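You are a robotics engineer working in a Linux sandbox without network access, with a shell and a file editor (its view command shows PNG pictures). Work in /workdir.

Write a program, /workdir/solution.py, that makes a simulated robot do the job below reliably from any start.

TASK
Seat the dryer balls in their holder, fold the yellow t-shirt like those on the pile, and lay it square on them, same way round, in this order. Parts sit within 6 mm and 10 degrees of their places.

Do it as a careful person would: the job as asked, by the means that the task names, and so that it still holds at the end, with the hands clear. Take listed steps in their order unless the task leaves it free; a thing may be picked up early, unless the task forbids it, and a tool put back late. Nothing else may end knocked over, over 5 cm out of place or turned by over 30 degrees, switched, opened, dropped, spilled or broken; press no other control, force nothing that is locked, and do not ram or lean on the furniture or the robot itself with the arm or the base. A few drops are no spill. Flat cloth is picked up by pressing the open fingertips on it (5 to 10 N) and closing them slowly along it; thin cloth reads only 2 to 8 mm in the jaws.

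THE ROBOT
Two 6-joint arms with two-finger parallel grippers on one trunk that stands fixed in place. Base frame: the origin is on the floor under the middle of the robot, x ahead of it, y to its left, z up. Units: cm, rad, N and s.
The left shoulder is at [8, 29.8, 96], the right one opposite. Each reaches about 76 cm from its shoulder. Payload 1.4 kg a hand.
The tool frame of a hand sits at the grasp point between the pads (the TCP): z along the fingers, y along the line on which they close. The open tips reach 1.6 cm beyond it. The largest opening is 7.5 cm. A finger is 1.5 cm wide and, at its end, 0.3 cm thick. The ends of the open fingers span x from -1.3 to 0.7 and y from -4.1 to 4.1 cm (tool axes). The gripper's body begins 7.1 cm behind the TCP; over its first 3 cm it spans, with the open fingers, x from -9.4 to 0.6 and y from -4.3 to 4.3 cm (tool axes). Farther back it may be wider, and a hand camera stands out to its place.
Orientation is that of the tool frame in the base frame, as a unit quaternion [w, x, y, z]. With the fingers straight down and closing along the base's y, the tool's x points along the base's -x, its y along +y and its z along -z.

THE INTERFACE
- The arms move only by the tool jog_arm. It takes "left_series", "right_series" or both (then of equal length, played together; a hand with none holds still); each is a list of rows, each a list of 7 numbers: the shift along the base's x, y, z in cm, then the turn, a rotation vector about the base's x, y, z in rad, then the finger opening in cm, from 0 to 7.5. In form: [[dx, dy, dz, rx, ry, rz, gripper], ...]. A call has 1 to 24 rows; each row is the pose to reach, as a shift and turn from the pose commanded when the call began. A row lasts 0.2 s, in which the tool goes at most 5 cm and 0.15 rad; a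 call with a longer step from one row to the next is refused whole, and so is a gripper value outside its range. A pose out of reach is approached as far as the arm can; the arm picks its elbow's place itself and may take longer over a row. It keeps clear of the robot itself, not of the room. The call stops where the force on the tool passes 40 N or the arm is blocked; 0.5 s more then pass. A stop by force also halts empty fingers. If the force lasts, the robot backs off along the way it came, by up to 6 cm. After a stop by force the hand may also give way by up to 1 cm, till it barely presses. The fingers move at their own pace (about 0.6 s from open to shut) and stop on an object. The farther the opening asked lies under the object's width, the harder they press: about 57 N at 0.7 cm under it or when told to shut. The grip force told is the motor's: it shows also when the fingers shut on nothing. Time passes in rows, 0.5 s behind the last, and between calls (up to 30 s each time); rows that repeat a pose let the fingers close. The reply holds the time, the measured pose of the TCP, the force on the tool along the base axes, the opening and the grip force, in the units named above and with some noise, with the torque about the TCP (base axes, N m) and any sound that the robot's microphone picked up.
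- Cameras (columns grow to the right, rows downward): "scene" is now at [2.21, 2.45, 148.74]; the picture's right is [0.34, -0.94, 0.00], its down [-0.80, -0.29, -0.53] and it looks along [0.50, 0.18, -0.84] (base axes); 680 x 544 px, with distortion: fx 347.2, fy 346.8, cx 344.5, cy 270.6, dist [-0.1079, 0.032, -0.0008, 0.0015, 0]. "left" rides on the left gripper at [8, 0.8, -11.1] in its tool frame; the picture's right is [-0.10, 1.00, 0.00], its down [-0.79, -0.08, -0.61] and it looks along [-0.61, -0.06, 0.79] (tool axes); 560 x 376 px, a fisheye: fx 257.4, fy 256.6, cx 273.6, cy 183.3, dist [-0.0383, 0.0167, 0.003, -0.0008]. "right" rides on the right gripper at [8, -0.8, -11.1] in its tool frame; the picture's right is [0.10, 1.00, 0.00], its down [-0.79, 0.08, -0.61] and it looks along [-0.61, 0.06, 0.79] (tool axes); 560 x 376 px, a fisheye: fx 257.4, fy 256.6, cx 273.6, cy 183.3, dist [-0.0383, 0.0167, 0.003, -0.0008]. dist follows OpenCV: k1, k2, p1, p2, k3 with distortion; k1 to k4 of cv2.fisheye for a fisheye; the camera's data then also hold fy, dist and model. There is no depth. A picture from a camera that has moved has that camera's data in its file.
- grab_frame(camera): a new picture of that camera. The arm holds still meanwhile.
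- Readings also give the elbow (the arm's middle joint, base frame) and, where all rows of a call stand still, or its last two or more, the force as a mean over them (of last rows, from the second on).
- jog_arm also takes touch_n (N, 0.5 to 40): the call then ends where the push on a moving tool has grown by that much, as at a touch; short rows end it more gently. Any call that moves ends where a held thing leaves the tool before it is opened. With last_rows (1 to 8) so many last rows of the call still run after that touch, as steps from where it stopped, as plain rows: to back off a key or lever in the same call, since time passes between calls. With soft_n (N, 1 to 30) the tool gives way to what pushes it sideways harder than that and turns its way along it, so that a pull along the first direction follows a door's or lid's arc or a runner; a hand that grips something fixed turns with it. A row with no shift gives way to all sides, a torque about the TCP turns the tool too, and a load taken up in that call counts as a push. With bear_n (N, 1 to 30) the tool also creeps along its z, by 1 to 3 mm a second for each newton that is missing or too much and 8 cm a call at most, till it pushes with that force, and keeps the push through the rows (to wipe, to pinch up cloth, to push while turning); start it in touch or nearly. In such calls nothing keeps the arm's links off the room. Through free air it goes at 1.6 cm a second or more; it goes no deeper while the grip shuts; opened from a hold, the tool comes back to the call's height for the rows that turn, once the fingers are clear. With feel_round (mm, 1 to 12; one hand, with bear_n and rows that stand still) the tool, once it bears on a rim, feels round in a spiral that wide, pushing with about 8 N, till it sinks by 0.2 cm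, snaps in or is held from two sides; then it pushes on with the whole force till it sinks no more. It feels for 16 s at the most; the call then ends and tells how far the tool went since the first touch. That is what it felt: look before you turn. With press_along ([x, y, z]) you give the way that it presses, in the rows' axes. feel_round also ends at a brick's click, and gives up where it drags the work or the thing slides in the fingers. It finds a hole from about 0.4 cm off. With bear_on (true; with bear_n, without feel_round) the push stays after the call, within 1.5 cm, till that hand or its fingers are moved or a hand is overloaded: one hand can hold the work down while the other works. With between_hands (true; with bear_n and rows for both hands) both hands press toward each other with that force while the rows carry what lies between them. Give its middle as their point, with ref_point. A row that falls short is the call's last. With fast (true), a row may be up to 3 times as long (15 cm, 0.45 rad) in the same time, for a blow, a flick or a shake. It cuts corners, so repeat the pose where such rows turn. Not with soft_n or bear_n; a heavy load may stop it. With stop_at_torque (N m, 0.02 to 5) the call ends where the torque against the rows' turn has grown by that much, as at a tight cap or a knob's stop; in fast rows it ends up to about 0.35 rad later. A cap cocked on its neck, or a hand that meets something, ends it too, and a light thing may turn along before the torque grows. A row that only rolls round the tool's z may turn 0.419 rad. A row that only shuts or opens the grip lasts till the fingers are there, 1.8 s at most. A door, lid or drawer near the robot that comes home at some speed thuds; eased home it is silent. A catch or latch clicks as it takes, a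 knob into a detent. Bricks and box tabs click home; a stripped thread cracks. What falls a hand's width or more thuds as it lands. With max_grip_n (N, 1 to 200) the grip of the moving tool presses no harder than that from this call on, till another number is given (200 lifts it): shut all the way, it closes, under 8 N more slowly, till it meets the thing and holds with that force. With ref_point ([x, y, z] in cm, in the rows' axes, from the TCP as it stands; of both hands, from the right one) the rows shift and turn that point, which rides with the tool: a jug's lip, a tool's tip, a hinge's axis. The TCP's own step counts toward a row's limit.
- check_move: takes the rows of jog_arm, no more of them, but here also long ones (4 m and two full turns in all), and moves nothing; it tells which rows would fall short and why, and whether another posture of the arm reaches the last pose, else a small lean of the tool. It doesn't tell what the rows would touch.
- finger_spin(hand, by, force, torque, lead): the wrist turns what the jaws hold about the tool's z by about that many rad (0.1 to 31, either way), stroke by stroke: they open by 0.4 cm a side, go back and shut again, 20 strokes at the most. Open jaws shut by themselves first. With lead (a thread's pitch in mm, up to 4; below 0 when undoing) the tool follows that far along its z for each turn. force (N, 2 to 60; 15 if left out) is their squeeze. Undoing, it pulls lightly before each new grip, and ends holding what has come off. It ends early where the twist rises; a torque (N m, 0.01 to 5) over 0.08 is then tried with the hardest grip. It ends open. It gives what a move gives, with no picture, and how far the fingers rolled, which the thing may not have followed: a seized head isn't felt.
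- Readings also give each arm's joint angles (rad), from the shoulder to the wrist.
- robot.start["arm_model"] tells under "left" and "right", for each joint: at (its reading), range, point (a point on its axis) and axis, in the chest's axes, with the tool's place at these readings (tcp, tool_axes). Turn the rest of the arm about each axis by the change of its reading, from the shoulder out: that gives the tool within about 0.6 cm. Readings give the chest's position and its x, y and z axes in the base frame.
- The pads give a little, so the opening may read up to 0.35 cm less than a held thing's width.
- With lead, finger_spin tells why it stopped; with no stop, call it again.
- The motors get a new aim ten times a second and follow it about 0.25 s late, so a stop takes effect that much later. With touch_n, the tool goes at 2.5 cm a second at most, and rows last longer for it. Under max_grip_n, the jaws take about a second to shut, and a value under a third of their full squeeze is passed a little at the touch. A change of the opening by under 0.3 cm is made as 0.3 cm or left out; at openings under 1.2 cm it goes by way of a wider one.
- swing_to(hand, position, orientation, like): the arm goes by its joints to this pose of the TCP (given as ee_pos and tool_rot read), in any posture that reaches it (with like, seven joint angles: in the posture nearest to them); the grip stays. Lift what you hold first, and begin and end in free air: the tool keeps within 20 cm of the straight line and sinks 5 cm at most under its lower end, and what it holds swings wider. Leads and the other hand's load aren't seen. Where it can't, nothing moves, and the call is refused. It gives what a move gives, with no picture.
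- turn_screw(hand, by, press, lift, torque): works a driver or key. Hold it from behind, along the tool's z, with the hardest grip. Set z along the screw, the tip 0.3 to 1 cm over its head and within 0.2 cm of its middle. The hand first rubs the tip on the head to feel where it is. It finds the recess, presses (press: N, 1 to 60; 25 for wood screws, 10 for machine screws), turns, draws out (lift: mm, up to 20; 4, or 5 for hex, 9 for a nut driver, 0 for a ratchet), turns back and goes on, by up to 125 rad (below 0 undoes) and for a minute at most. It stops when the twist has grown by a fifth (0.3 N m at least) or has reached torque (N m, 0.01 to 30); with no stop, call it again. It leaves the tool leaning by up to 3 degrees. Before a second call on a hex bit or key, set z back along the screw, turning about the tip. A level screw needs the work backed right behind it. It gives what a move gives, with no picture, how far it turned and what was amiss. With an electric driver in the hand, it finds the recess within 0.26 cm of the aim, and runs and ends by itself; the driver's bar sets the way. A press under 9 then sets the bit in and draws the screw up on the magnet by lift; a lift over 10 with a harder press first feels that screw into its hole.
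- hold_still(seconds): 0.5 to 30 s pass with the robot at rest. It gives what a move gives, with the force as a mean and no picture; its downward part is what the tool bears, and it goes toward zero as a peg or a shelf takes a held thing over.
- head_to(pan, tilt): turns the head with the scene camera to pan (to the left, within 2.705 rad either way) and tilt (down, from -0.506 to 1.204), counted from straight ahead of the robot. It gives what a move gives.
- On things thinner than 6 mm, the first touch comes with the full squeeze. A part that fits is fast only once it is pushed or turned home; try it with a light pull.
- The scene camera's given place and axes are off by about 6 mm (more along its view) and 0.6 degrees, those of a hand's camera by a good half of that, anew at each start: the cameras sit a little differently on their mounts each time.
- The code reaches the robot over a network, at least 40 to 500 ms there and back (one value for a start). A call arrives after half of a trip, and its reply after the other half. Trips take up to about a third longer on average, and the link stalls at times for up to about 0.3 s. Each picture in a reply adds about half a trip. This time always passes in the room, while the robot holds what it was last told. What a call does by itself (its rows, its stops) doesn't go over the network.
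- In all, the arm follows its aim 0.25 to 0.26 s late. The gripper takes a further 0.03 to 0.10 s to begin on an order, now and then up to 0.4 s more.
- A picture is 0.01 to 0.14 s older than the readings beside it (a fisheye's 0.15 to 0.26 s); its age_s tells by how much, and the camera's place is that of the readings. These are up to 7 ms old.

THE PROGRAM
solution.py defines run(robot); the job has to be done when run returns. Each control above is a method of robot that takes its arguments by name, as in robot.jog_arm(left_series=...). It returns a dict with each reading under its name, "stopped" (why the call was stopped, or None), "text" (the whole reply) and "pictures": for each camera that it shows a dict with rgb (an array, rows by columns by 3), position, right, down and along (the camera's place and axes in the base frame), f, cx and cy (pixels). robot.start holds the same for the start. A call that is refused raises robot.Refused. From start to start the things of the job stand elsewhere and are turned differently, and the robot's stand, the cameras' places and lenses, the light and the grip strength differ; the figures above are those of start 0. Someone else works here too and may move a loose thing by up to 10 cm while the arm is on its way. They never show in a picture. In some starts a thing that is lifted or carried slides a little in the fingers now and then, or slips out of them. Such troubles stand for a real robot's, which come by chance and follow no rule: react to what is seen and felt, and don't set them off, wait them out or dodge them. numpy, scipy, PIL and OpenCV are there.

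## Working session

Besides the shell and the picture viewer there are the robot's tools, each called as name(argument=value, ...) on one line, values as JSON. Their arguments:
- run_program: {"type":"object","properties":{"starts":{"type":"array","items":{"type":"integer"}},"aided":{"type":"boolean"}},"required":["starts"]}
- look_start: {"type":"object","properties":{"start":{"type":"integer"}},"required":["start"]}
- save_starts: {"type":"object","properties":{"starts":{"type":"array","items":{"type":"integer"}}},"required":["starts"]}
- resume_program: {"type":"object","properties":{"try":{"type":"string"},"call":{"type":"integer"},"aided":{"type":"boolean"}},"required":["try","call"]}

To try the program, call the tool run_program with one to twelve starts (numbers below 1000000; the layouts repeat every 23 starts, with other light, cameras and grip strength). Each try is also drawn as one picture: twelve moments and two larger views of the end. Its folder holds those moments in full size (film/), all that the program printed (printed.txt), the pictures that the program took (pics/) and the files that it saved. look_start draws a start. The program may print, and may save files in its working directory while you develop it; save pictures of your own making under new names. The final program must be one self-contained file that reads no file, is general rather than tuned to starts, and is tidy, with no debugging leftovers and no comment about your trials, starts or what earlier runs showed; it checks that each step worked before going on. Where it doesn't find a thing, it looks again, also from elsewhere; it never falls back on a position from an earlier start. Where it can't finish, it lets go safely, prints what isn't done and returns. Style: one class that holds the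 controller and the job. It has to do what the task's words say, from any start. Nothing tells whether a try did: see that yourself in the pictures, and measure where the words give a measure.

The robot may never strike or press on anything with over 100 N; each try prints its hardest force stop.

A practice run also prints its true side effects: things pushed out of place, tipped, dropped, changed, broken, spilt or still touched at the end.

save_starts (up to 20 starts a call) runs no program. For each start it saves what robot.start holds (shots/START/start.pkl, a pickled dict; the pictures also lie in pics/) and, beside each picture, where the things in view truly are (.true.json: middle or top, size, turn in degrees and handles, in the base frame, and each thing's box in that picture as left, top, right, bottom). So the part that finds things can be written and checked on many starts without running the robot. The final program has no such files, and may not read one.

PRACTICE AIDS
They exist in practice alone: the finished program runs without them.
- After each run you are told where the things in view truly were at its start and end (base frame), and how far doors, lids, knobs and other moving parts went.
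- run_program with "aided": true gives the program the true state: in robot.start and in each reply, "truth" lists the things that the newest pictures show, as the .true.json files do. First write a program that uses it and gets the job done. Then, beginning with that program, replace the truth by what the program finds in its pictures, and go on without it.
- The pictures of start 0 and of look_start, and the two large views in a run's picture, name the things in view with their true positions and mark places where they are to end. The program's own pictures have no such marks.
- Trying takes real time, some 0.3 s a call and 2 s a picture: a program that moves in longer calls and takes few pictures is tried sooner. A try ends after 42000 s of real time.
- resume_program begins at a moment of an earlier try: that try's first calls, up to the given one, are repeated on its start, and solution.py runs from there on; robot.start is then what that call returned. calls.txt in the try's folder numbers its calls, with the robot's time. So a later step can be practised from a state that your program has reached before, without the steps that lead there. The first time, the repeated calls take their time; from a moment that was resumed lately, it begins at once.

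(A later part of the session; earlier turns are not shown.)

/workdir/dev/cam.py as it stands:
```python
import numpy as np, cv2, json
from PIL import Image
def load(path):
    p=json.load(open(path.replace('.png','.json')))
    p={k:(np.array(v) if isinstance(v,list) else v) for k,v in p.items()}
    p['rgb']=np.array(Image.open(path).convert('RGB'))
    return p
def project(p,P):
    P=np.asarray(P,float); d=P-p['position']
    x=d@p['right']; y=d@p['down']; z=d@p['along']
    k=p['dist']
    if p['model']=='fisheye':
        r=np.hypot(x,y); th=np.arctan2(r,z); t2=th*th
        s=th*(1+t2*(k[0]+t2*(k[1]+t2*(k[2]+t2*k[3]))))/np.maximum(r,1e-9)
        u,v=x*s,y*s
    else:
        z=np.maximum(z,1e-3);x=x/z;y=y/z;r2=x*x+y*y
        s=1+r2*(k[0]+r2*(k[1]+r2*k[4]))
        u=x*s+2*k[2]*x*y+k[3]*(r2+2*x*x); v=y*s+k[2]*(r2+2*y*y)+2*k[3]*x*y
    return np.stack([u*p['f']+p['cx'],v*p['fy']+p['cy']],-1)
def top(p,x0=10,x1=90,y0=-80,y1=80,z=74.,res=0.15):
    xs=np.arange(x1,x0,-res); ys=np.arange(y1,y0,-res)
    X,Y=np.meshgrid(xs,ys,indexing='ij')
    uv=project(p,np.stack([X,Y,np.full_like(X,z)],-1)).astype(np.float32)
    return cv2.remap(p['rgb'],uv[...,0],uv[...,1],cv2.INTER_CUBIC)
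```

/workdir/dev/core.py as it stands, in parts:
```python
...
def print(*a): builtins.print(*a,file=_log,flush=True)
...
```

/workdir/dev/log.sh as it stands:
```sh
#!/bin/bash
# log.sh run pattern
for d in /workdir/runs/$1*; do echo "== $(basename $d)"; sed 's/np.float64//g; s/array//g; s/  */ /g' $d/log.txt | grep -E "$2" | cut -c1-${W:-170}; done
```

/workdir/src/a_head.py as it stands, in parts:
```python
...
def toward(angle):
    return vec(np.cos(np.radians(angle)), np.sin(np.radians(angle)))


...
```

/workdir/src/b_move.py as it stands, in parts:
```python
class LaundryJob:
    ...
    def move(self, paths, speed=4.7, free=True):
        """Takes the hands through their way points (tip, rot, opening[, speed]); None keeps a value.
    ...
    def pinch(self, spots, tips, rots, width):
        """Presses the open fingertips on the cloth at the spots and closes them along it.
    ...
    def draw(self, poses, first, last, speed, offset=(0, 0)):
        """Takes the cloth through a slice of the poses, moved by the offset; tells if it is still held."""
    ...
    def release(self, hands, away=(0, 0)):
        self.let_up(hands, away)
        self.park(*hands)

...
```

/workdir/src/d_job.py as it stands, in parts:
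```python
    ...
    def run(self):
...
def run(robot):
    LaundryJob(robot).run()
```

View /tmp/a.png

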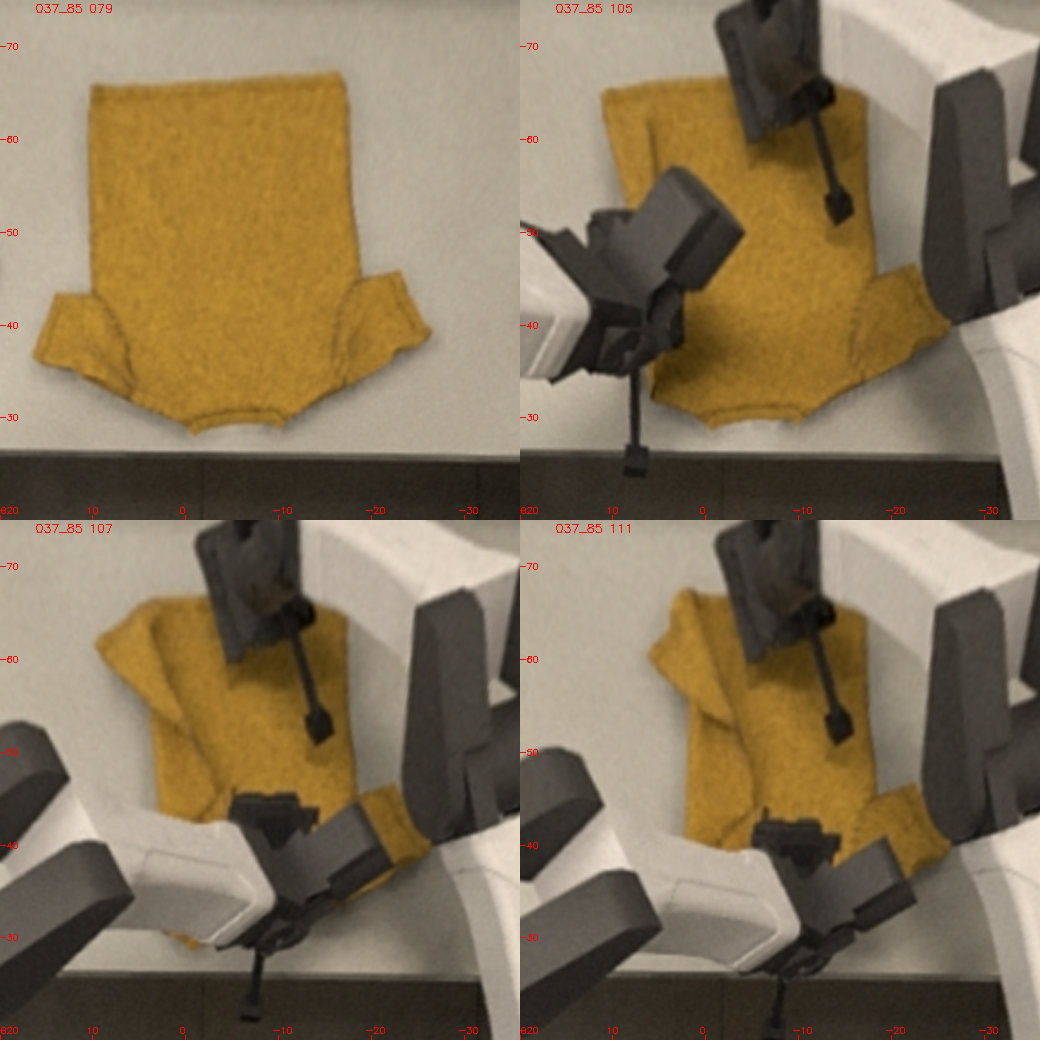

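```bash
cd /workdir && python3 - <<'E'
import glob,numpy as np
from PIL import Image
ims=[]
for r in ['021_start85','020_start85','030_start262','030_start255','030_start261','033_start290']:
    ps=sorted(glob.glob(f'runs/{r}/pics/*_right.png')+glob.glob(f'runs/{r}/pics/*_left.png'))
    print(r,[p.split('/')[-1][:-4] for p in ps])
    ims+= [np.array(Image.open(p).convert('RGB'))[:280] for p in ps[-2:]]
while len(ims)%3: ims.append(ims[0]*0)
Image.fromarray(np.vstack([np.hstack(ims[i:i+3]) for i in range(0,len(ims),3)])).save('/tmp/a.png')
E
```

```text
021_start85 []
020_start85 []
030_start262 ['000_left', '000_right', '007_left', '012_left', '020_left', '025_left', '032_left', '038_left', '072_left', '073_right', '086_left', '088_right', '097_left', '098_right', '110_left', '111_right', '123_left', '143_right', '168_left', '169_right', '185_left', '186_right', '198_right']
030_start255 ['000_left', '000_right', '007_left', '015_left', '020_left', '028_left', '034_left', '041_right', '053_left', '058_left', '093_left', '094_right', '115_left', '116_right', '137_left', '138_right', '159_left', '160_right', '180_left', '181_right', '192_left', '193_right', '204_left', '205_right', '216_left', '238_right', '262_left', '263_right', '275_right']
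030_start261 ['000_left', '000_right', '007_left', '012_left', '020_left', '025_left', '033_right', '044_left', '049_left', '077_left', '078_right', '090_left', '091_right', '102_left', '103_right', '115_left']
033_start290 ['000_left', '000_right', '007_left', '012_left', '020_left', '026_left', '033_left', '038_left', '064_left', '065_right', '079_left', '080_right', '091_left', '092_right', '110_left', '124_right', '140_left', '147_right', '161_right']
```

View /tmp/a.png

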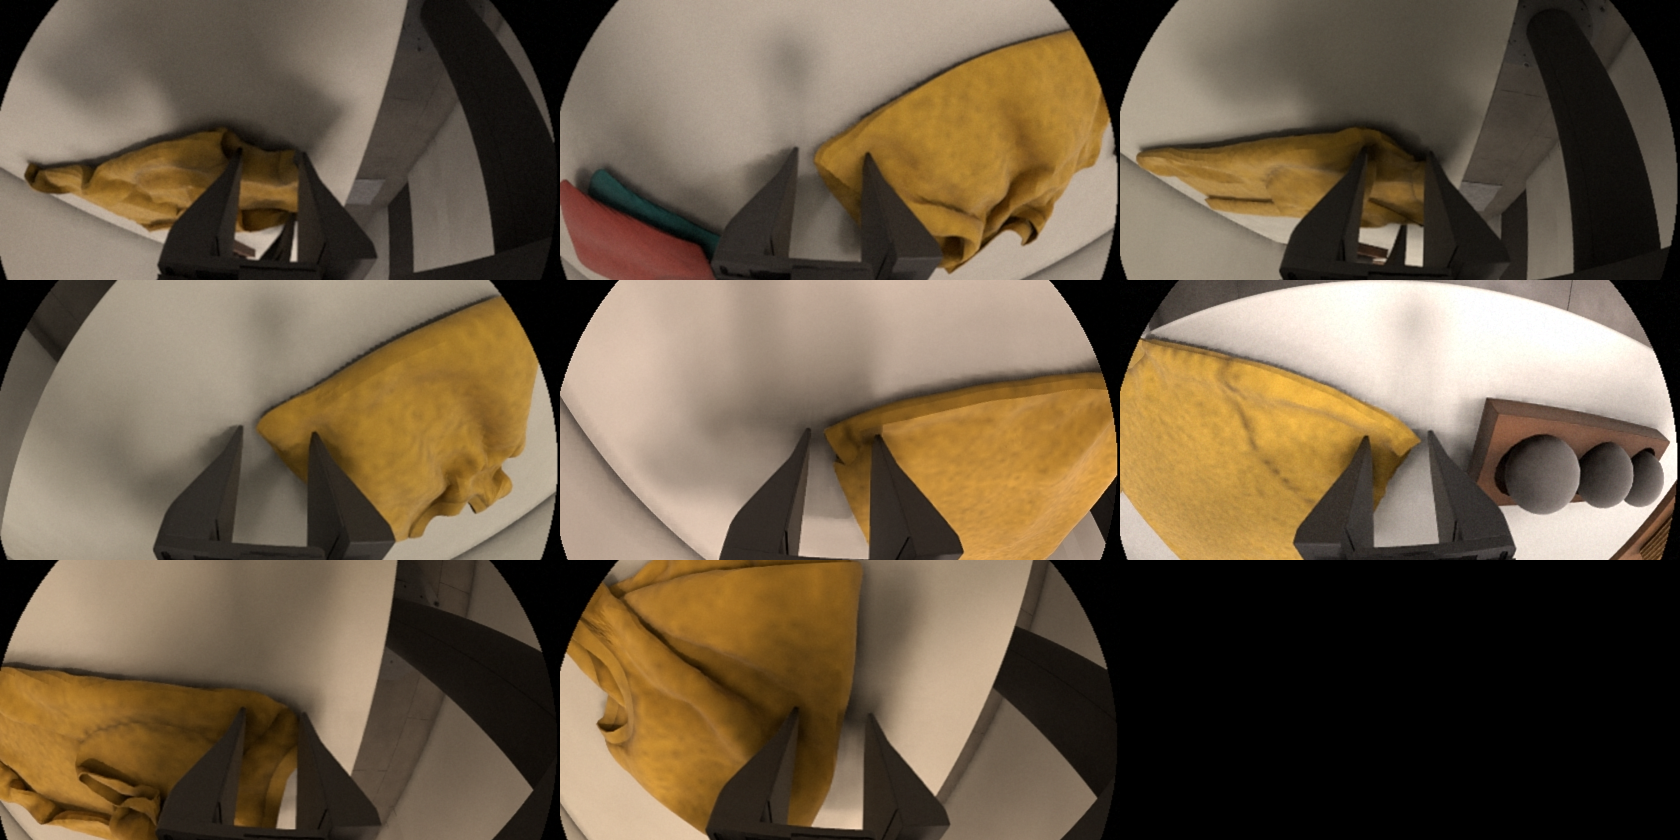

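```bash
cd /workdir && ls -d runs/033*; S=235 D=58 python3 dev/stage.py 7 $(for s in $(ls -d runs/033* | head -6); do echo $(basename $s):3..; done)
```

```text
runs/033_start276
runs/033_start280
runs/033_start282
runs/033_start284
runs/033_start285
runs/033_start286
runs/033_start288
runs/033_start289
runs/033_start290
runs/033_start292
runs/033_start295
runs/033_start297
```

View /tmp/a.png

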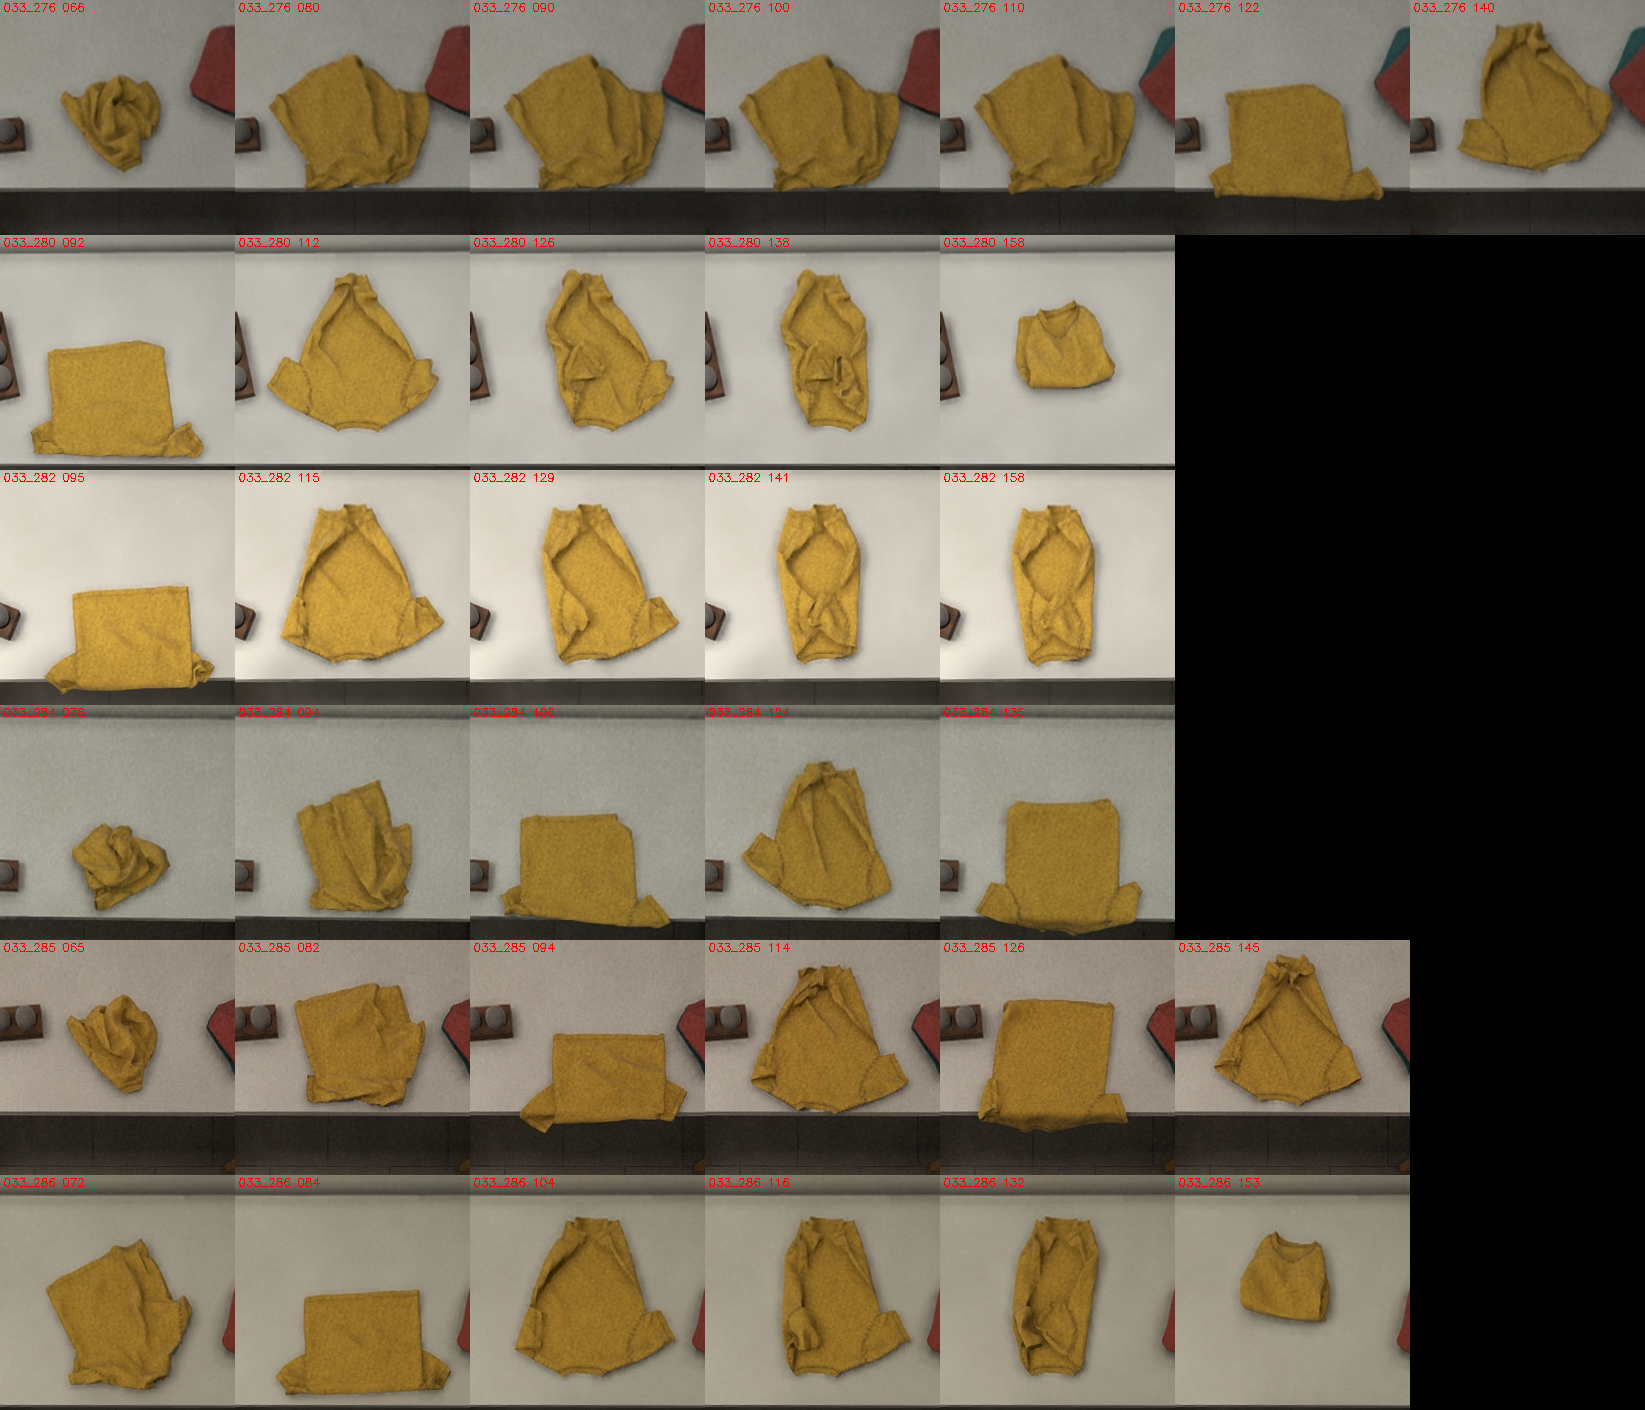

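```bash
cd /workdir && sed -n '/def hang_by_hem/,/def spread_shirt/p;/def fold_side(/,/def fold_sides/p' src_v3/d_job.py; grep -n "FLIP\|FOLD_LINE\|PULL" src_v3/a_head.py src_v2/a_head.py; sed -n '/def fold_side(/,/def fold_sides/p;/def drag_onto_pile/,/def stack_shirt/p' src_v2/d_job.py; python3 - <<'E'
import importlib
for m in ['jax','torch','warp','taichi','cffi','llvmlite','numexpr','cython','pybullet','trimesh','shapely','skimage']:
    try: importlib.import_module(m); print('have',m)
    except Exception as e: pass
E
```

```text
    def hang_by_hem(self):
        """Lifts the shirt by the corners of its hem, draws it out flat and turns these corners in."""
        frame = self.shirt_frame()
        outline = self.shirt.outline[self.in_frame(frame, self.shirt.outline)[:, 0] < 9]
        spots = [self.inside(self.outermost(outline, toward(frame.yaw + 180 + 45 * side), 0.2), 1.1)
                 for side in (1, -1)]
        near = max(self.hem - 44, 20)
        profile = [(near + 2, 114), (near, 104 if near < self.edge - 2 else 110),
                   (self.hem - 30, 96), (self.hem - 14, 84), (self.hem - 1, TABLE + 1.3)]
        half = min(norm(spots[0] - spots[1]) / 2 + 0.2, SHIRT_WIDTH / 2 - 0.7)
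        poses = self.lay_out(spots, half, profile, (-75, 75))
        for hand, path in (poses or {}).items():
            tip, rot = path[-1]
            arc = [(tip + vec(-back, -SIDE[hand] * inward, rise), rot)
                   for back, inward, rise in ((0.4, 1.3, 2.4), (1.4, 4.6, 3.6), (2.4, 7.8, 2.6), (2.8, 9.2, 1))]
            self.draw({hand: arc}, 0, None, 2)
            self.look()  #DBG
            self.release([hand], (0.5, -1))
        return bool(poses)

    def spread_shirt(self):
    def fold_side(self, frame, hand):
        """Draws the sleeve over the back and steers it till that side's fold lies straight and true."""
        mirror = vec(1, -SIDE[hand])
        outline = self.in_frame(frame, self.shirt.outline) * mirror
        free = norm(self.shirt.outline[:, None] - self.obstacles[:, :2]).min(1) > 2.2
        cuff = self.outermost(outline[free & (outline[:, 0] > 16)], vec(0, 1), 0.9)
        spot = self.inside(placed(cuff * mirror, frame.origin, frame.yaw), 0.9)
        a, b = self.in_frame(frame, spot) * mirror
        end = min(19.5 - b, 3)
        middle, radius = (b + end) / 2, (b - end) / 2
        route = [(a - t / 260, middle + radius * toward(t)[0], 0.8 + 0.9 * radius * toward(t)[1])
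                 for t in (35, 80, 130)] + [(a - 0.7, end, 2.6), (a - 0.7, end, 2)]
        route = [at(spot, TABLE)] + [at(placed(point[:2] * mirror, frame.origin, frame.yaw), TABLE + point[2])
                                     for point in np.array(route)]
        turns = [leaning(tilt, 0) for tilt in (0, 7, 21, 35, 42, 42)]
        note('SLEEVE', hand, a, b)  #DBG
        poses = self.grasp({hand: route}, {hand: frame.yaw - 180}, turns, span=15)
        if poses is None:
            return
        held, moved = self.draw(poses, 0, -1, 3.2), np.zeros(2)
        for _ in range(5):
            line = self.fold_line(frame, hand) if held else None
            if line is None or (line - FOLD_LINE < (0.5, 0.4)).all():
                break
            at_hem, at_sleeve = np.maximum(line - FOLD_LINE, 0)
            step = np.clip((0.55 * at_hem - 0.2 * at_sleeve, 0.3 * at_hem - 1.8 * at_sleeve), (0, -2), (1.5, 0))
            moved = np.clip(moved + step, -5, 4.5)
            held = self.draw(poses, -2, -1, 1.2, placed(moved * mirror, 0, frame.yaw))
        if held:
            self.draw(poses, -1, None, 1.2, placed(moved * mirror, 0, frame.yaw))
        note('  moved', moved)  #DBG
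        self.release([hand], (0, -1.7))

    def fold_sides(self):
src_v3/a_head.py:42:FOLD_LINE = np.array([8.1, 8.3])  # from the shirt's middle to a side's fold, at the hem and at the sleeve
src_v2/a_head.py:40:FOLD_LINE = np.array([8.1, 8.3])  # from the shirt's middle to a side's fold, at the hem and at the sleeve
    def fold_side(self, frame, hand):
        """Draws the sleeve over the back and steers it till that side's fold lies straight and true."""
        mirror = vec(1, -SIDE[hand])
        outline = self.in_frame(frame, self.shirt.outline) * mirror
        cuff = self.outermost(outline[outline[:, 0] > 16], vec(0, 1), 0.9)
        spot = self.inside(placed(cuff * mirror, frame.origin, frame.yaw), 0.9)
        a, b = self.in_frame(frame, spot) * mirror
        end = min(21.5 - b, 3)
        middle, radius = (b + end) / 2, (b - end) / 2
        route = [(a - t / 260, middle + radius * toward(t)[0], 0.8 + 0.9 * radius * toward(t)[1])
                 for t in (35, 80, 130)] + [(a - 0.7, end, 2.6), (a - 0.7, end, 2)]
        route = [at(spot, TABLE)] + [at(placed(point[:2] * mirror, frame.origin, frame.yaw), TABLE + point[2])
                                     for point in np.array(route)]
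        turns = [leaning(tilt, 0) for tilt in (0, 7, 21, 35, 42, 42)]
        note('SLEEVE', hand, a, b)  #DBG
        poses = self.grasp({hand: route}, {hand: frame.yaw - 180}, turns, span=15)
        if poses is None:
            return
        held, moved = self.draw(poses, 0, -1, 3.2), np.zeros(2)
        for _ in range(6):
            line = self.fold_line(frame, hand) if held else None
            if line is None or (line - FOLD_LINE < (0.5, 0.4)).all():
                break
            at_hem, at_sleeve = np.maximum(line - FOLD_LINE, 0)
            step = np.clip((0.55 * at_hem - 0.2 * at_sleeve, 0.3 * at_hem - 1.8 * at_sleeve), (0, -2), (1.5, 0))
            moved = np.clip(moved + step, -8, 5)
            held = self.draw(poses, -2, -1, 1.2, placed(moved * mirror, 0, frame.yaw))
        if held:
            self.draw(poses, -1, None, 1.2, placed(moved * mirror, 0, frame.yaw))
        note('  moved', moved)  #DBG
        self.release([hand], {hand: (0, -1.7 * SIDE[hand])})

    def fold_sides(self, frame):
    def drag_onto_pile(self, packet):
        """Lifts the folded shirt by a corner of its fold and draws it onto the pile."""
        pile = self.pile
        spot = self.inside(placed((-packet.length / 2, -packet.width / 2), packet.origin, packet.yaw), 1.1)
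        goal = placed(self.in_frame(packet, spot), pile.centre, pile.yaw)
        back, first, turn = unit(pile.centre - goal), heading(spot - packet.origin), wrap(pile.yaw - packet.yaw)
        points, headings, gone = towing_path(
            spot, first, goal + 11 * back, first + turn,
            lambda p: (distance('right', p) < 73) & (p[:, 0] < self.edge + TABLE_DEPTH - 7))
        points[:, 0] = np.minimum(points[:, 0], self.edge + TABLE_DEPTH - 5)
        route = [at(spot, TABLE), *level(points, TABLE + np.interp(gone, [0, 6, 14], [8, 14, 18]))]
        route += [at(goal + k * back, PILE_TOP + z) for k, z in ((7.5, 10), (4.5, 6), (1.5, 2.8), (1.1, 1.6))]
        turns = [about_z(angle - first) for angle in (first, *headings)] + [about_z(turn)] * 4
        shape = self.shirt_edge(packet)
        note('DRAG', spot, goal, 'turn', turn)  #DBG
        poses = self.grasp({'right': route}, {'right': wrap(first + 90)}, turns, width=4)
        if poses is None:
            return False
        for k in (-7, -6, -5, -4, -2):  #DBG
            self.draw(poses, 0, k, 2.5); self.look(); poses = {'right': poses['right'][k:]}  #DBG
        held, moved = self.draw(poses, 0, -1, 2.5), np.zeros(2)
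        for _ in range(4):
            if not held:
                break
            seen = self.fit_on_pile(shape)
            off, askew = seen.centre - pile.centre, np.radians(wrap(seen.yaw - pile.yaw))
            short, aside = off @ back, 0.8 * PIVOT * askew - 0.5 * off @ perp(back)
            note('  watch', placed(off, 0, -pile.yaw), np.degrees(askew), seen.score, 'short', short, 'aside', aside)  #DBG
            if short < 0.5 and abs(aside) < 0.6:
                break
            moved += np.clip(aside, -2, 2) * perp(back) - np.clip(short, 0, 2.5) * back
            held = self.draw(poses, -2, -1, 1.5, moved)
        held = held and self.draw(poses, -1, None, 1.5, moved)
        self.release(['right'])
        return held

    def stack_shirt(self):
```

View /tmp/a.png

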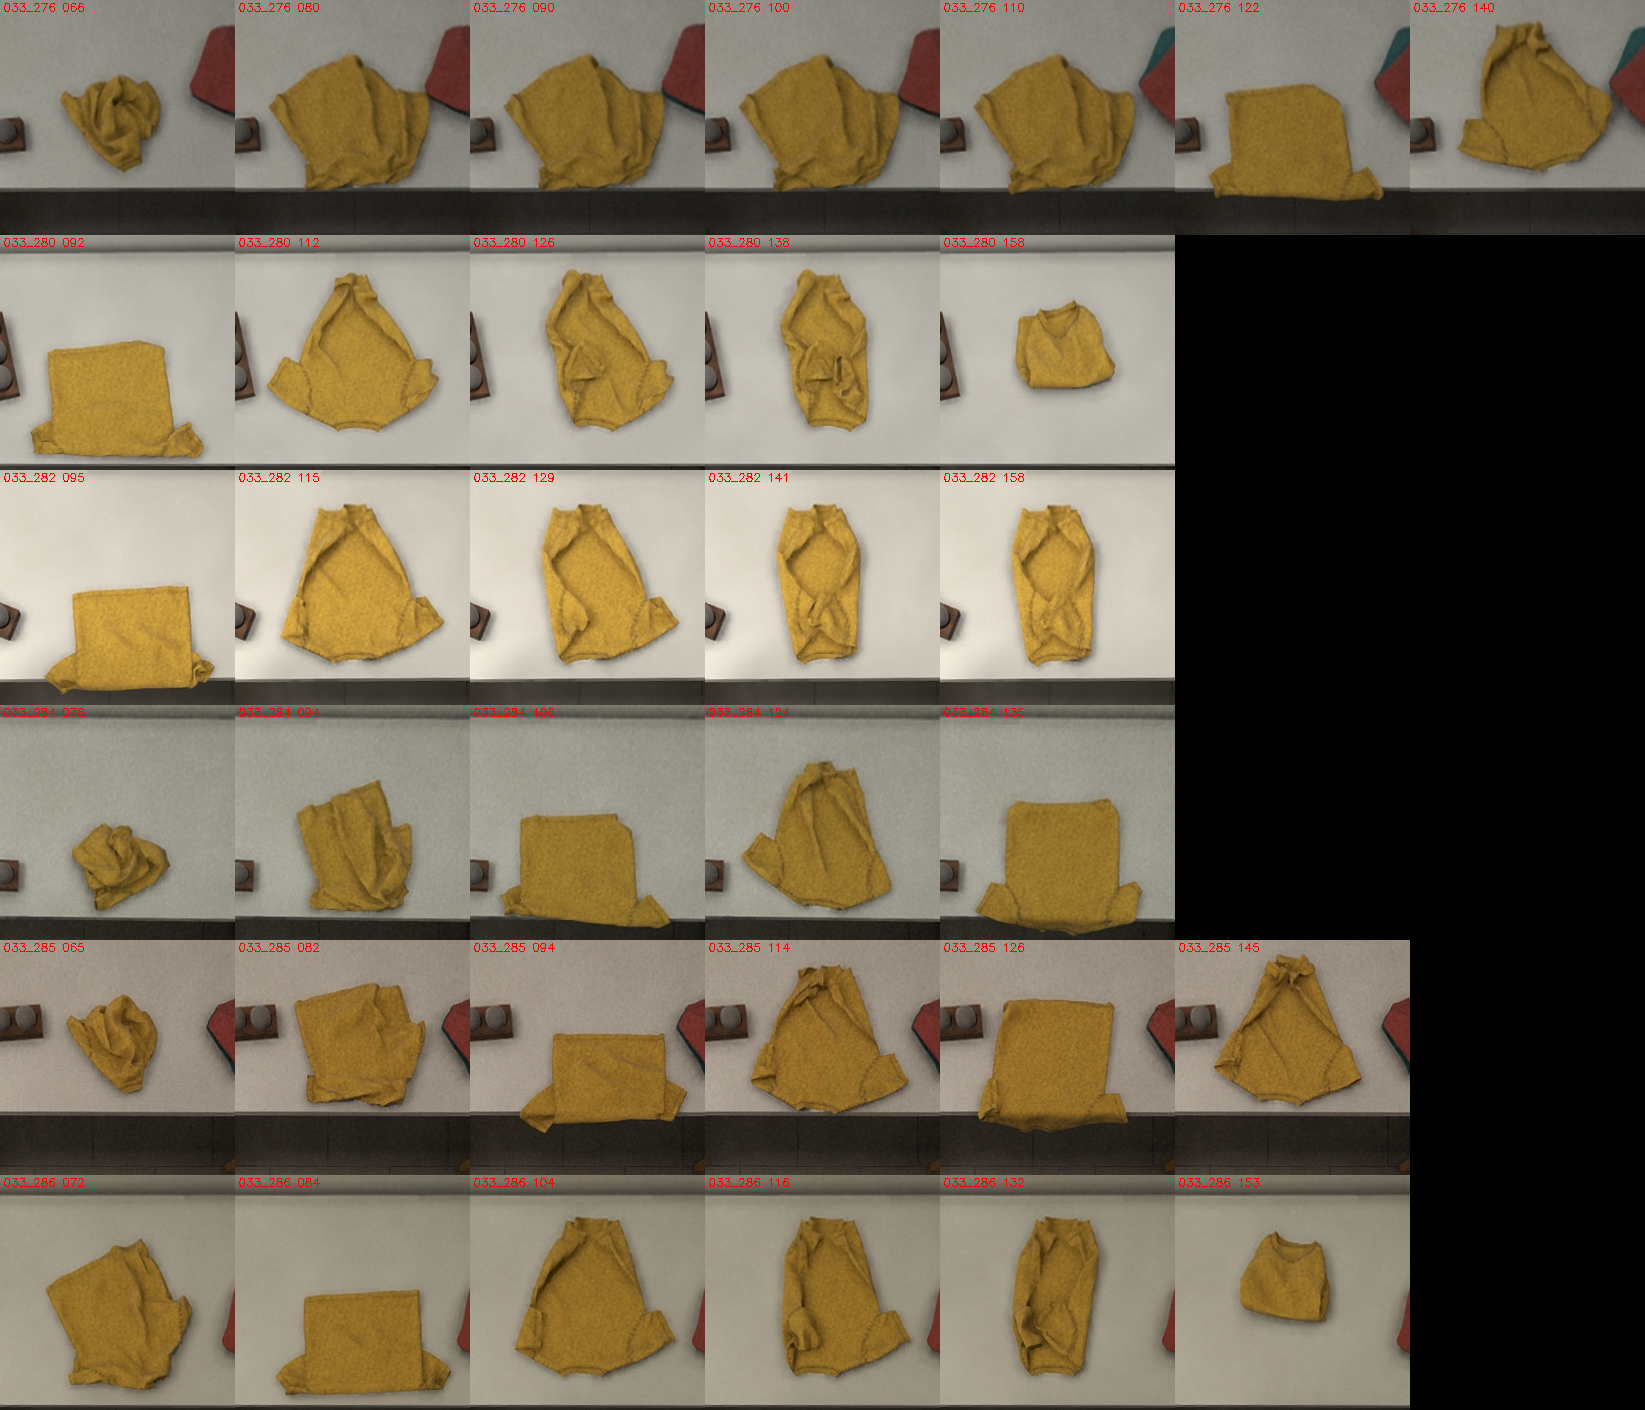

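```bash
cd /workdir/dev/sim && python3 - <<'E'
s=open('cloth.py').read()
s=s.replace("s.C=P[T].mean(1);","s.cb=F(min(0.012,0.5/s.dt/abs(s.Q).sum(1).max())); s.C=P[T].mean(1);").replace("F(0.012)*v","s.cb*v")
open('cloth.py','w').write(s)
E
rm /tmp/a.png; time python3 cal1.py 2>&1 | tail -8
```

```text
733 5.100123167037964 3.6935508
733 4.750475168228149 4.5141454
733 4.388471603393555 4.301199
733 5.239484071731567 3.6935508
733 5.02587890625 4.615348
733 4.527317762374878 4.2720256
real	0m15.175s
user	0m29.191s
sys	0m0.097s
```

View /tmp/a.png

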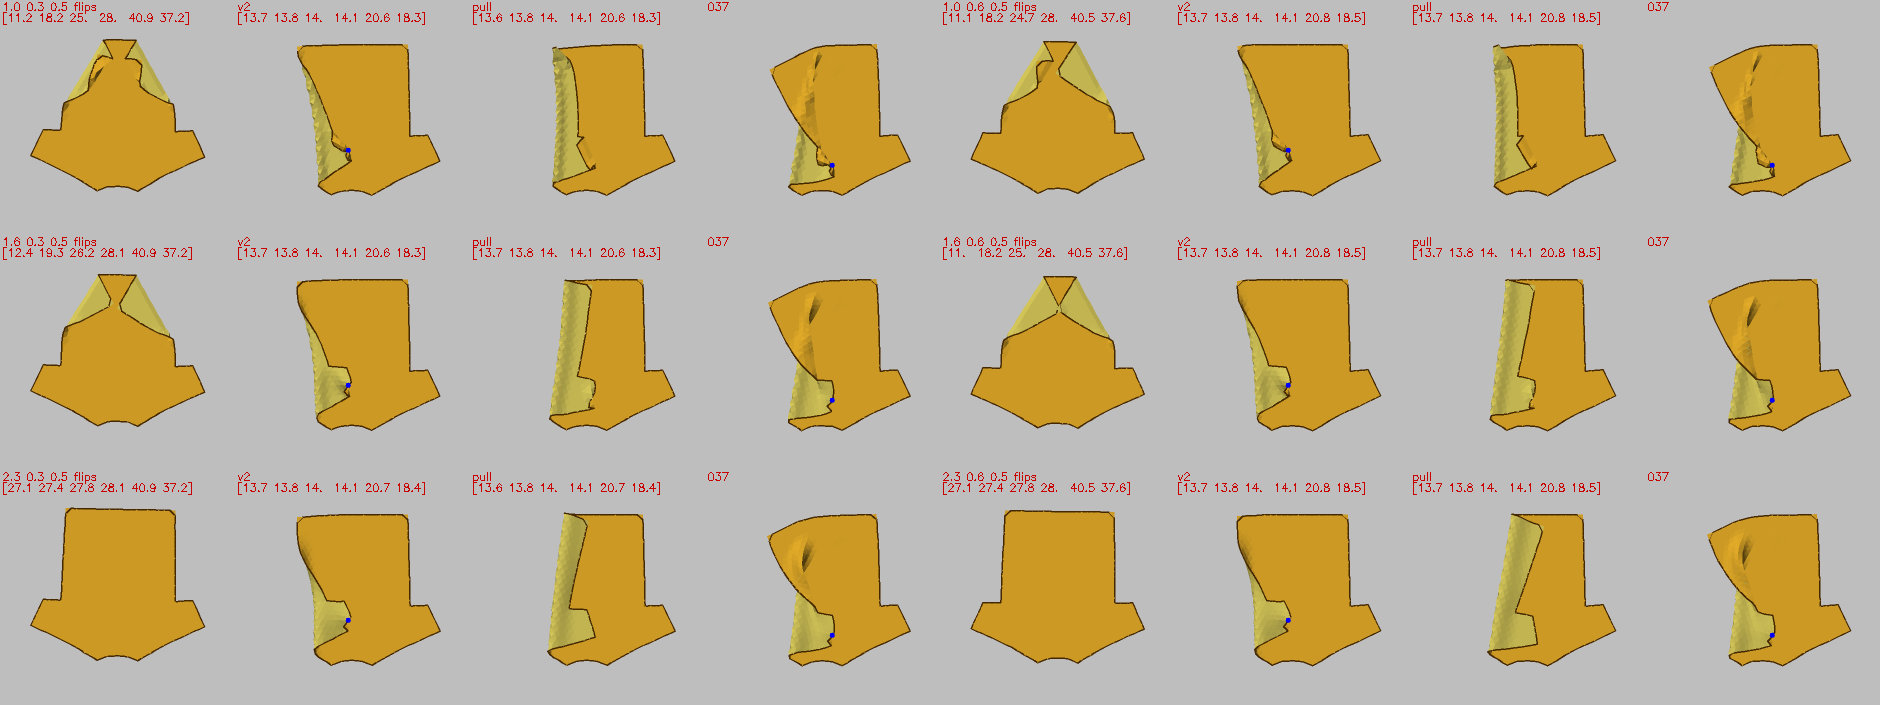

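```bash
cd /workdir && W=170 dev/log.sh 030 'SLEEVE|moved|line' | head -90; grep -l SLEEVE runs/030*/log.txt
```

```text
== 030_start253
SLEEVE left 28.04 16.05
 line left 12 [14. 13.4 12.6 12. 11.8 11.5 11.1 1.3 1.5 1.9 2.1 1.9] 8.4
 line left 13 [13.2 13. 12.4 11.8 11.4 11.1 10.9 1.1 1.3 1.5 1.9 2.1] 8.15
 line left -1 [ 0. 13.8 13.4 12.8 12.4 11.7 11.5 11.1 10.7 0.7 1.3 1.7] False
 moved [3. 0.]
SLEEVE right 27.87 22.08
 line right 16 [13.2 13.1 12.5 12. 12. 11.9 11.7 11.7 11.2 0. 0. 0. ] 10.42
 line right 1 [12.2 11.3 10.5 10.6 10.6 10.1 10.1 9.9 9.8 9.6 0. 0. ] False
 moved [ 1.5 -2. ]
== 030_start254
== 030_start255
SLEEVE left 28.11 22.05
 line left 18 [13.1 12.6 12.5 12.2 12. 11.7 11.5 11.3 11. 10.9 0. 0. ] 10.03
 line left 21 [11.3 11.4 11.3 10.8 10.7 10.3 10.1 10. 9.8 9.3 9.2 0. ] 8.65
 line left 23 [11.3 11.2 10.7 10.6 10.1 10. 9.9 9.5 9.2 9.1 9. 8.9] 8.42
 line left 23 [9.3 9.4 9.3 9.2 9.1 8.8 8.8 8.7 8.6 8.7 8.4 8.3] 8.24
 line left 23 [9.3 9.4 9.3 9.2 9.1 8.8 9. 8.7 8.6 8.7 8.4 8.3] 8.24
 line left 23 [9.3 9.4 9.3 9.3 9.1 8.8 9. 8.7 8.6 8.7 8.6 8.3] 8.26
 moved [ 5. -1.7]
SLEEVE right 27.54 20.32
 line right 17 [13.5 13.4 12.5 12. 11.9 12. 11.7 11.2 11.1 0. 0. 0. ] 9.79
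 line right 22 [10.5 10.6 10.5 10.4 10.3 10.2 9.9 9.8 9.7 9.7 9.6 9.5] 9.39
 line right 23 [8.9 9. 8.9 8.8 8.9 9. 8.9 8.8 8.7 8.7 8.8 8.7] 8.64
 line right 23 [8. 7.8 7.9 8. 7.9 8. 8.1 8.1 8.1 8.1 8.2 8.5] 8.32
 moved [ 3.1 -2.6]
== 030_start257
SLEEVE left 26.18 20.62
 line left 17 [14. 13.9 12.9 12.3 12.2 12. 11.6 11.3 11.3 0. 0. 0. ] 9.41
 line left 19 [14. 14.1 13.7 12.7 12.4 12. 11.6 11.3 10.9 10.5 0. 0. ] 8.93
 line left 20 [14.4 14.5 14.5 13.5 12.8 12.4 12. 11.7 11.3 10.7 10.6 0. ] 9.23
 line left -1 [ 0.6 14.9 14.9 14.3 13.4 12.8 12.2 12.1 11.5 11.1 11. 0. ] False
 moved [ 4.5 -0.2]
SLEEVE right 22.85 18.09
 line right 3 [12.6 12.5 11.6 5.9 5.2 4.9 3.6 3.5 2.8 2.5 2.3 3.5] False
 moved [0. 0.]
== 030_start258
== 030_start261
SLEEVE left 27.73 20.91
 line left 22 [13.3 12.8 12.4 12.2 11.6 11.3 11.1 10.9 10.4 10.3 10.2 9.9] 9.42
 line left 23 [11.1 11. 10.7 10.3 10.3 10. 9.9 9.7 9.4 9.5 9.2 9.1] 8.79
 line left 23 [9.7 9.6 9.3 9.2 9. 9.2 9. 8.9 8.8 8.9 8.8 8.5] 8.58
 line left 23 [8.9 9. 9.1 9. 8.9 9. 8.9 8.7 8.8 8.7 8.6 8.5] 8.51
 line left 23 [9.1 9. 9.1 9. 8.9 9. 8.9 8.7 8.8 8.7 8.4 8.5] 8.44
 line left 23 [9.1 9. 9.1 9. 8.9 9. 8.9 8.7 8.8 8.7 8.4 8.5] 8.44
 moved [ 5. -0.7]
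SLEEVE right 28.37 21.77
SLEEVE right 28.38 21.77
SLEEVE right 28.38 21.77
== 030_start262
SLEEVE left 27.31 20.95
 line left 14 [14.1 13.1 12.9 12.5 12.4 11.9 11.8 11.2 0. 0. 0. 0. ] 9.91
 line left 16 [12.9 12.4 12. 11.7 11.4 11.1 10.6 10.3 9.9 0. 0. 0. ] 8.58
 line left 17 [13.1 12.4 11.9 11.5 11.2 11.1 10.6 10.3 10.1 5.2 0. 0. ] 8.68
 line left 19 [10.5 12.6 12. 11.7 11.4 11.1 10.8 10.5 10.2 10. 0. 0. ] 8.86
 line left -1 [ 0. 12.8 12.2 11.9 11.4 11.3 10.8 10.5 10.2 10. 9.7 0. ] False
 moved [ 5. -1.2]
SLEEVE right 28.68 20.57
 line right 4 [11.9 12.8 12.2 10.7 10.7 10.5 10.4 10.2 10. 9.9 9.3 0. ] False
 moved [0. 0.]
== 030_start263
== 030_start265
SLEEVE left 28.46 18.14
 line left 18 [14.2 14.2 14.2 13.9 13.9 13.5 13.1 12.9 12.5 11.5 0. 0. ] 11.52
 line left 20 [14.4 14.4 14.2 13.7 13.1 12.7 12.3 11.9 11.3 10.9 10.2 0. ] 9.43
 line left 22 [13.4 14.4 14.2 13.7 13.1 12.7 12.1 11.5 11.1 10.5 10. 9.2] 8.93
 line left 22 [10.2 14.4 14.2 13.7 13.3 12.7 12.1 11.5 11.1 10.5 10. 9.4] 8.86
 line left 22 [10.2 14.4 14.2 13.7 13.3 12.7 12.1 11.5 11.1 10.5 10. 9.4] 8.89
 line left 22 [10.2 14.4 14.2 13.7 13.3 12.7 12.1 11.5 11.1 10.5 10. 9.6] 8.89
 moved [ 5. -2.1]
SLEEVE right 29.64 17.98
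SLEEVE right 29.63 17.98
SLEEVE right 29.6 17.98
== 030_start268
== 030_start269
SLEEVE left 29.06 21.09
 line left 17 [11.6 11.5 11.1 11. 10.6 10.5 10.3 10. 9.6 0. 0. 0. ] 8.61
 line left 20 [10.2 10.1 10.1 9.8 9.8 9.5 9.1 9.2 8.8 8.7 7.5 0. ] 8.17
 line left 21 [8.4 8.7 8.3 8.4 8.4 8.5 8.3 8.4 8.4 8.5 8.1 0. ] 8.22
 moved [2.6 0. ]
SLEEVE right 30.89 17.27
 line right 23 [14. 13.9 14.3 14.2 14. 13.9 13.7 13.2 12.6 12.4 12.1 11.9] 11.62
 line right 23 [13.6 14.1 13.9 14. 13.2 12.5 11.9 11.4 11. 10.8 10.5 10.1] 9.27
 line right 23 [13. 14.1 13.9 13.6 12.8 11.7 11.3 11. 10.8 10.4 10.1 9.5] 8.64
 line right 23 [13. 14.1 13.9 13.6 12.8 11.7 11.3 11. 10.8 10.4 10.1 9.5] 8.64
 line right 23 [13. 14.1 13.9 13.6 12.8 11.7 11.3 11. 10.8 10.4 10.1 9.5] 8.64
 line right 23 [13. 14.1 13.9 13.6 12.8 11.7 11.3 11. 10.8 10.4 10.1 9.5] 8.68
 moved [ 5. -2.]
== 030_start273
runs/030_start253/log.txt
runs/030_start255/log.txt
runs/030_start257/log.txt
runs/030_start261/log.txt
runs/030_start262/log.txt
runs/030_start265/log.txt
runs/030_start269/log.txt
```

```bash
cd /workdir/dev/sim && cat > cal2.py <<'E'
from cloth import *
H=np.array([66.,0])
def sleeve(c,s,a,b,end,hz=2.6):
    mid,r=(b+end)/2,(b-end)/2
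    c.pinch({'l':((66-a,s*b),90)})
    rt=[(a-t/260,mid+r*toward(t)[0],0.8+0.9*r*toward(t)[1]) for t in (35,80,130)]+[(a-0.7,end,hz)]
    c.move({'l':[((66-p[0],s*p[1],p[2]),lean(t,0)) for p,t in zip(rt,(7,21,35,42))]},16)
def exp(Lg,mu,muc,k,comp):
    c=Cloth(Lg,mu,muc,k=k,comp=comp).flat(H,180); ims=[]; D=lambda c,t='':ims.append(c.draw((48,0),text=t,S=200,D=54))
    f=c.copy()
    c.pinch({'l':((65,12.6),15),'r':((65,-12.6),-15)}); c.move({'l':[(65,12.9,1.3)],'r':[(65,-12.9,1.3)]})
    for h,s in (('l',1),('r',-1)):
        c.move({h:[(65-b,s*(12.9-i),1.3+r) for b,i,r in ((0.4,1.3,2.4),(1.4,4.6,3.6),(2.4,7.8,2.6),(2.8,9.2,1))]},10); c.release(h,T=0.4)
    D(c,f'{Lg} {mu} {muc} {k} {comp}\n{c.widths(H,180).sum(0)}')
    c=f.copy(); sleeve(c,1,27.5,20.4,1.1); w=[c.widths(H,180,(2,8,14,20))[1]]; D(c,f'{w[0]}')
    for _ in range(3):
        c.move({'l':[c.held['l']['tip']+(-1.5,-0.4,0)]},6); c.run(0.3); w.append(c.widths(H,180,(2,8,14,20))[1])
    D(c,'\n'.join(map(str,w[1:]))); return ims
R=par(exp,[(Lg,mu,0.5,k,comp) for Lg in (0.9,1.3) for k,comp in ((5e5,0.1),(6e4,0.3)) for mu in (0.12,0.2,0.35)])
sheet([R[k]+R[k+1]+R[k+2] for k in range(0,len(R),3)])
E
time python3 cal2.py 2>&1 | tail -8
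```

```text
real	0m23.300s
user	0m45.787s
sys	0m0.044s
```

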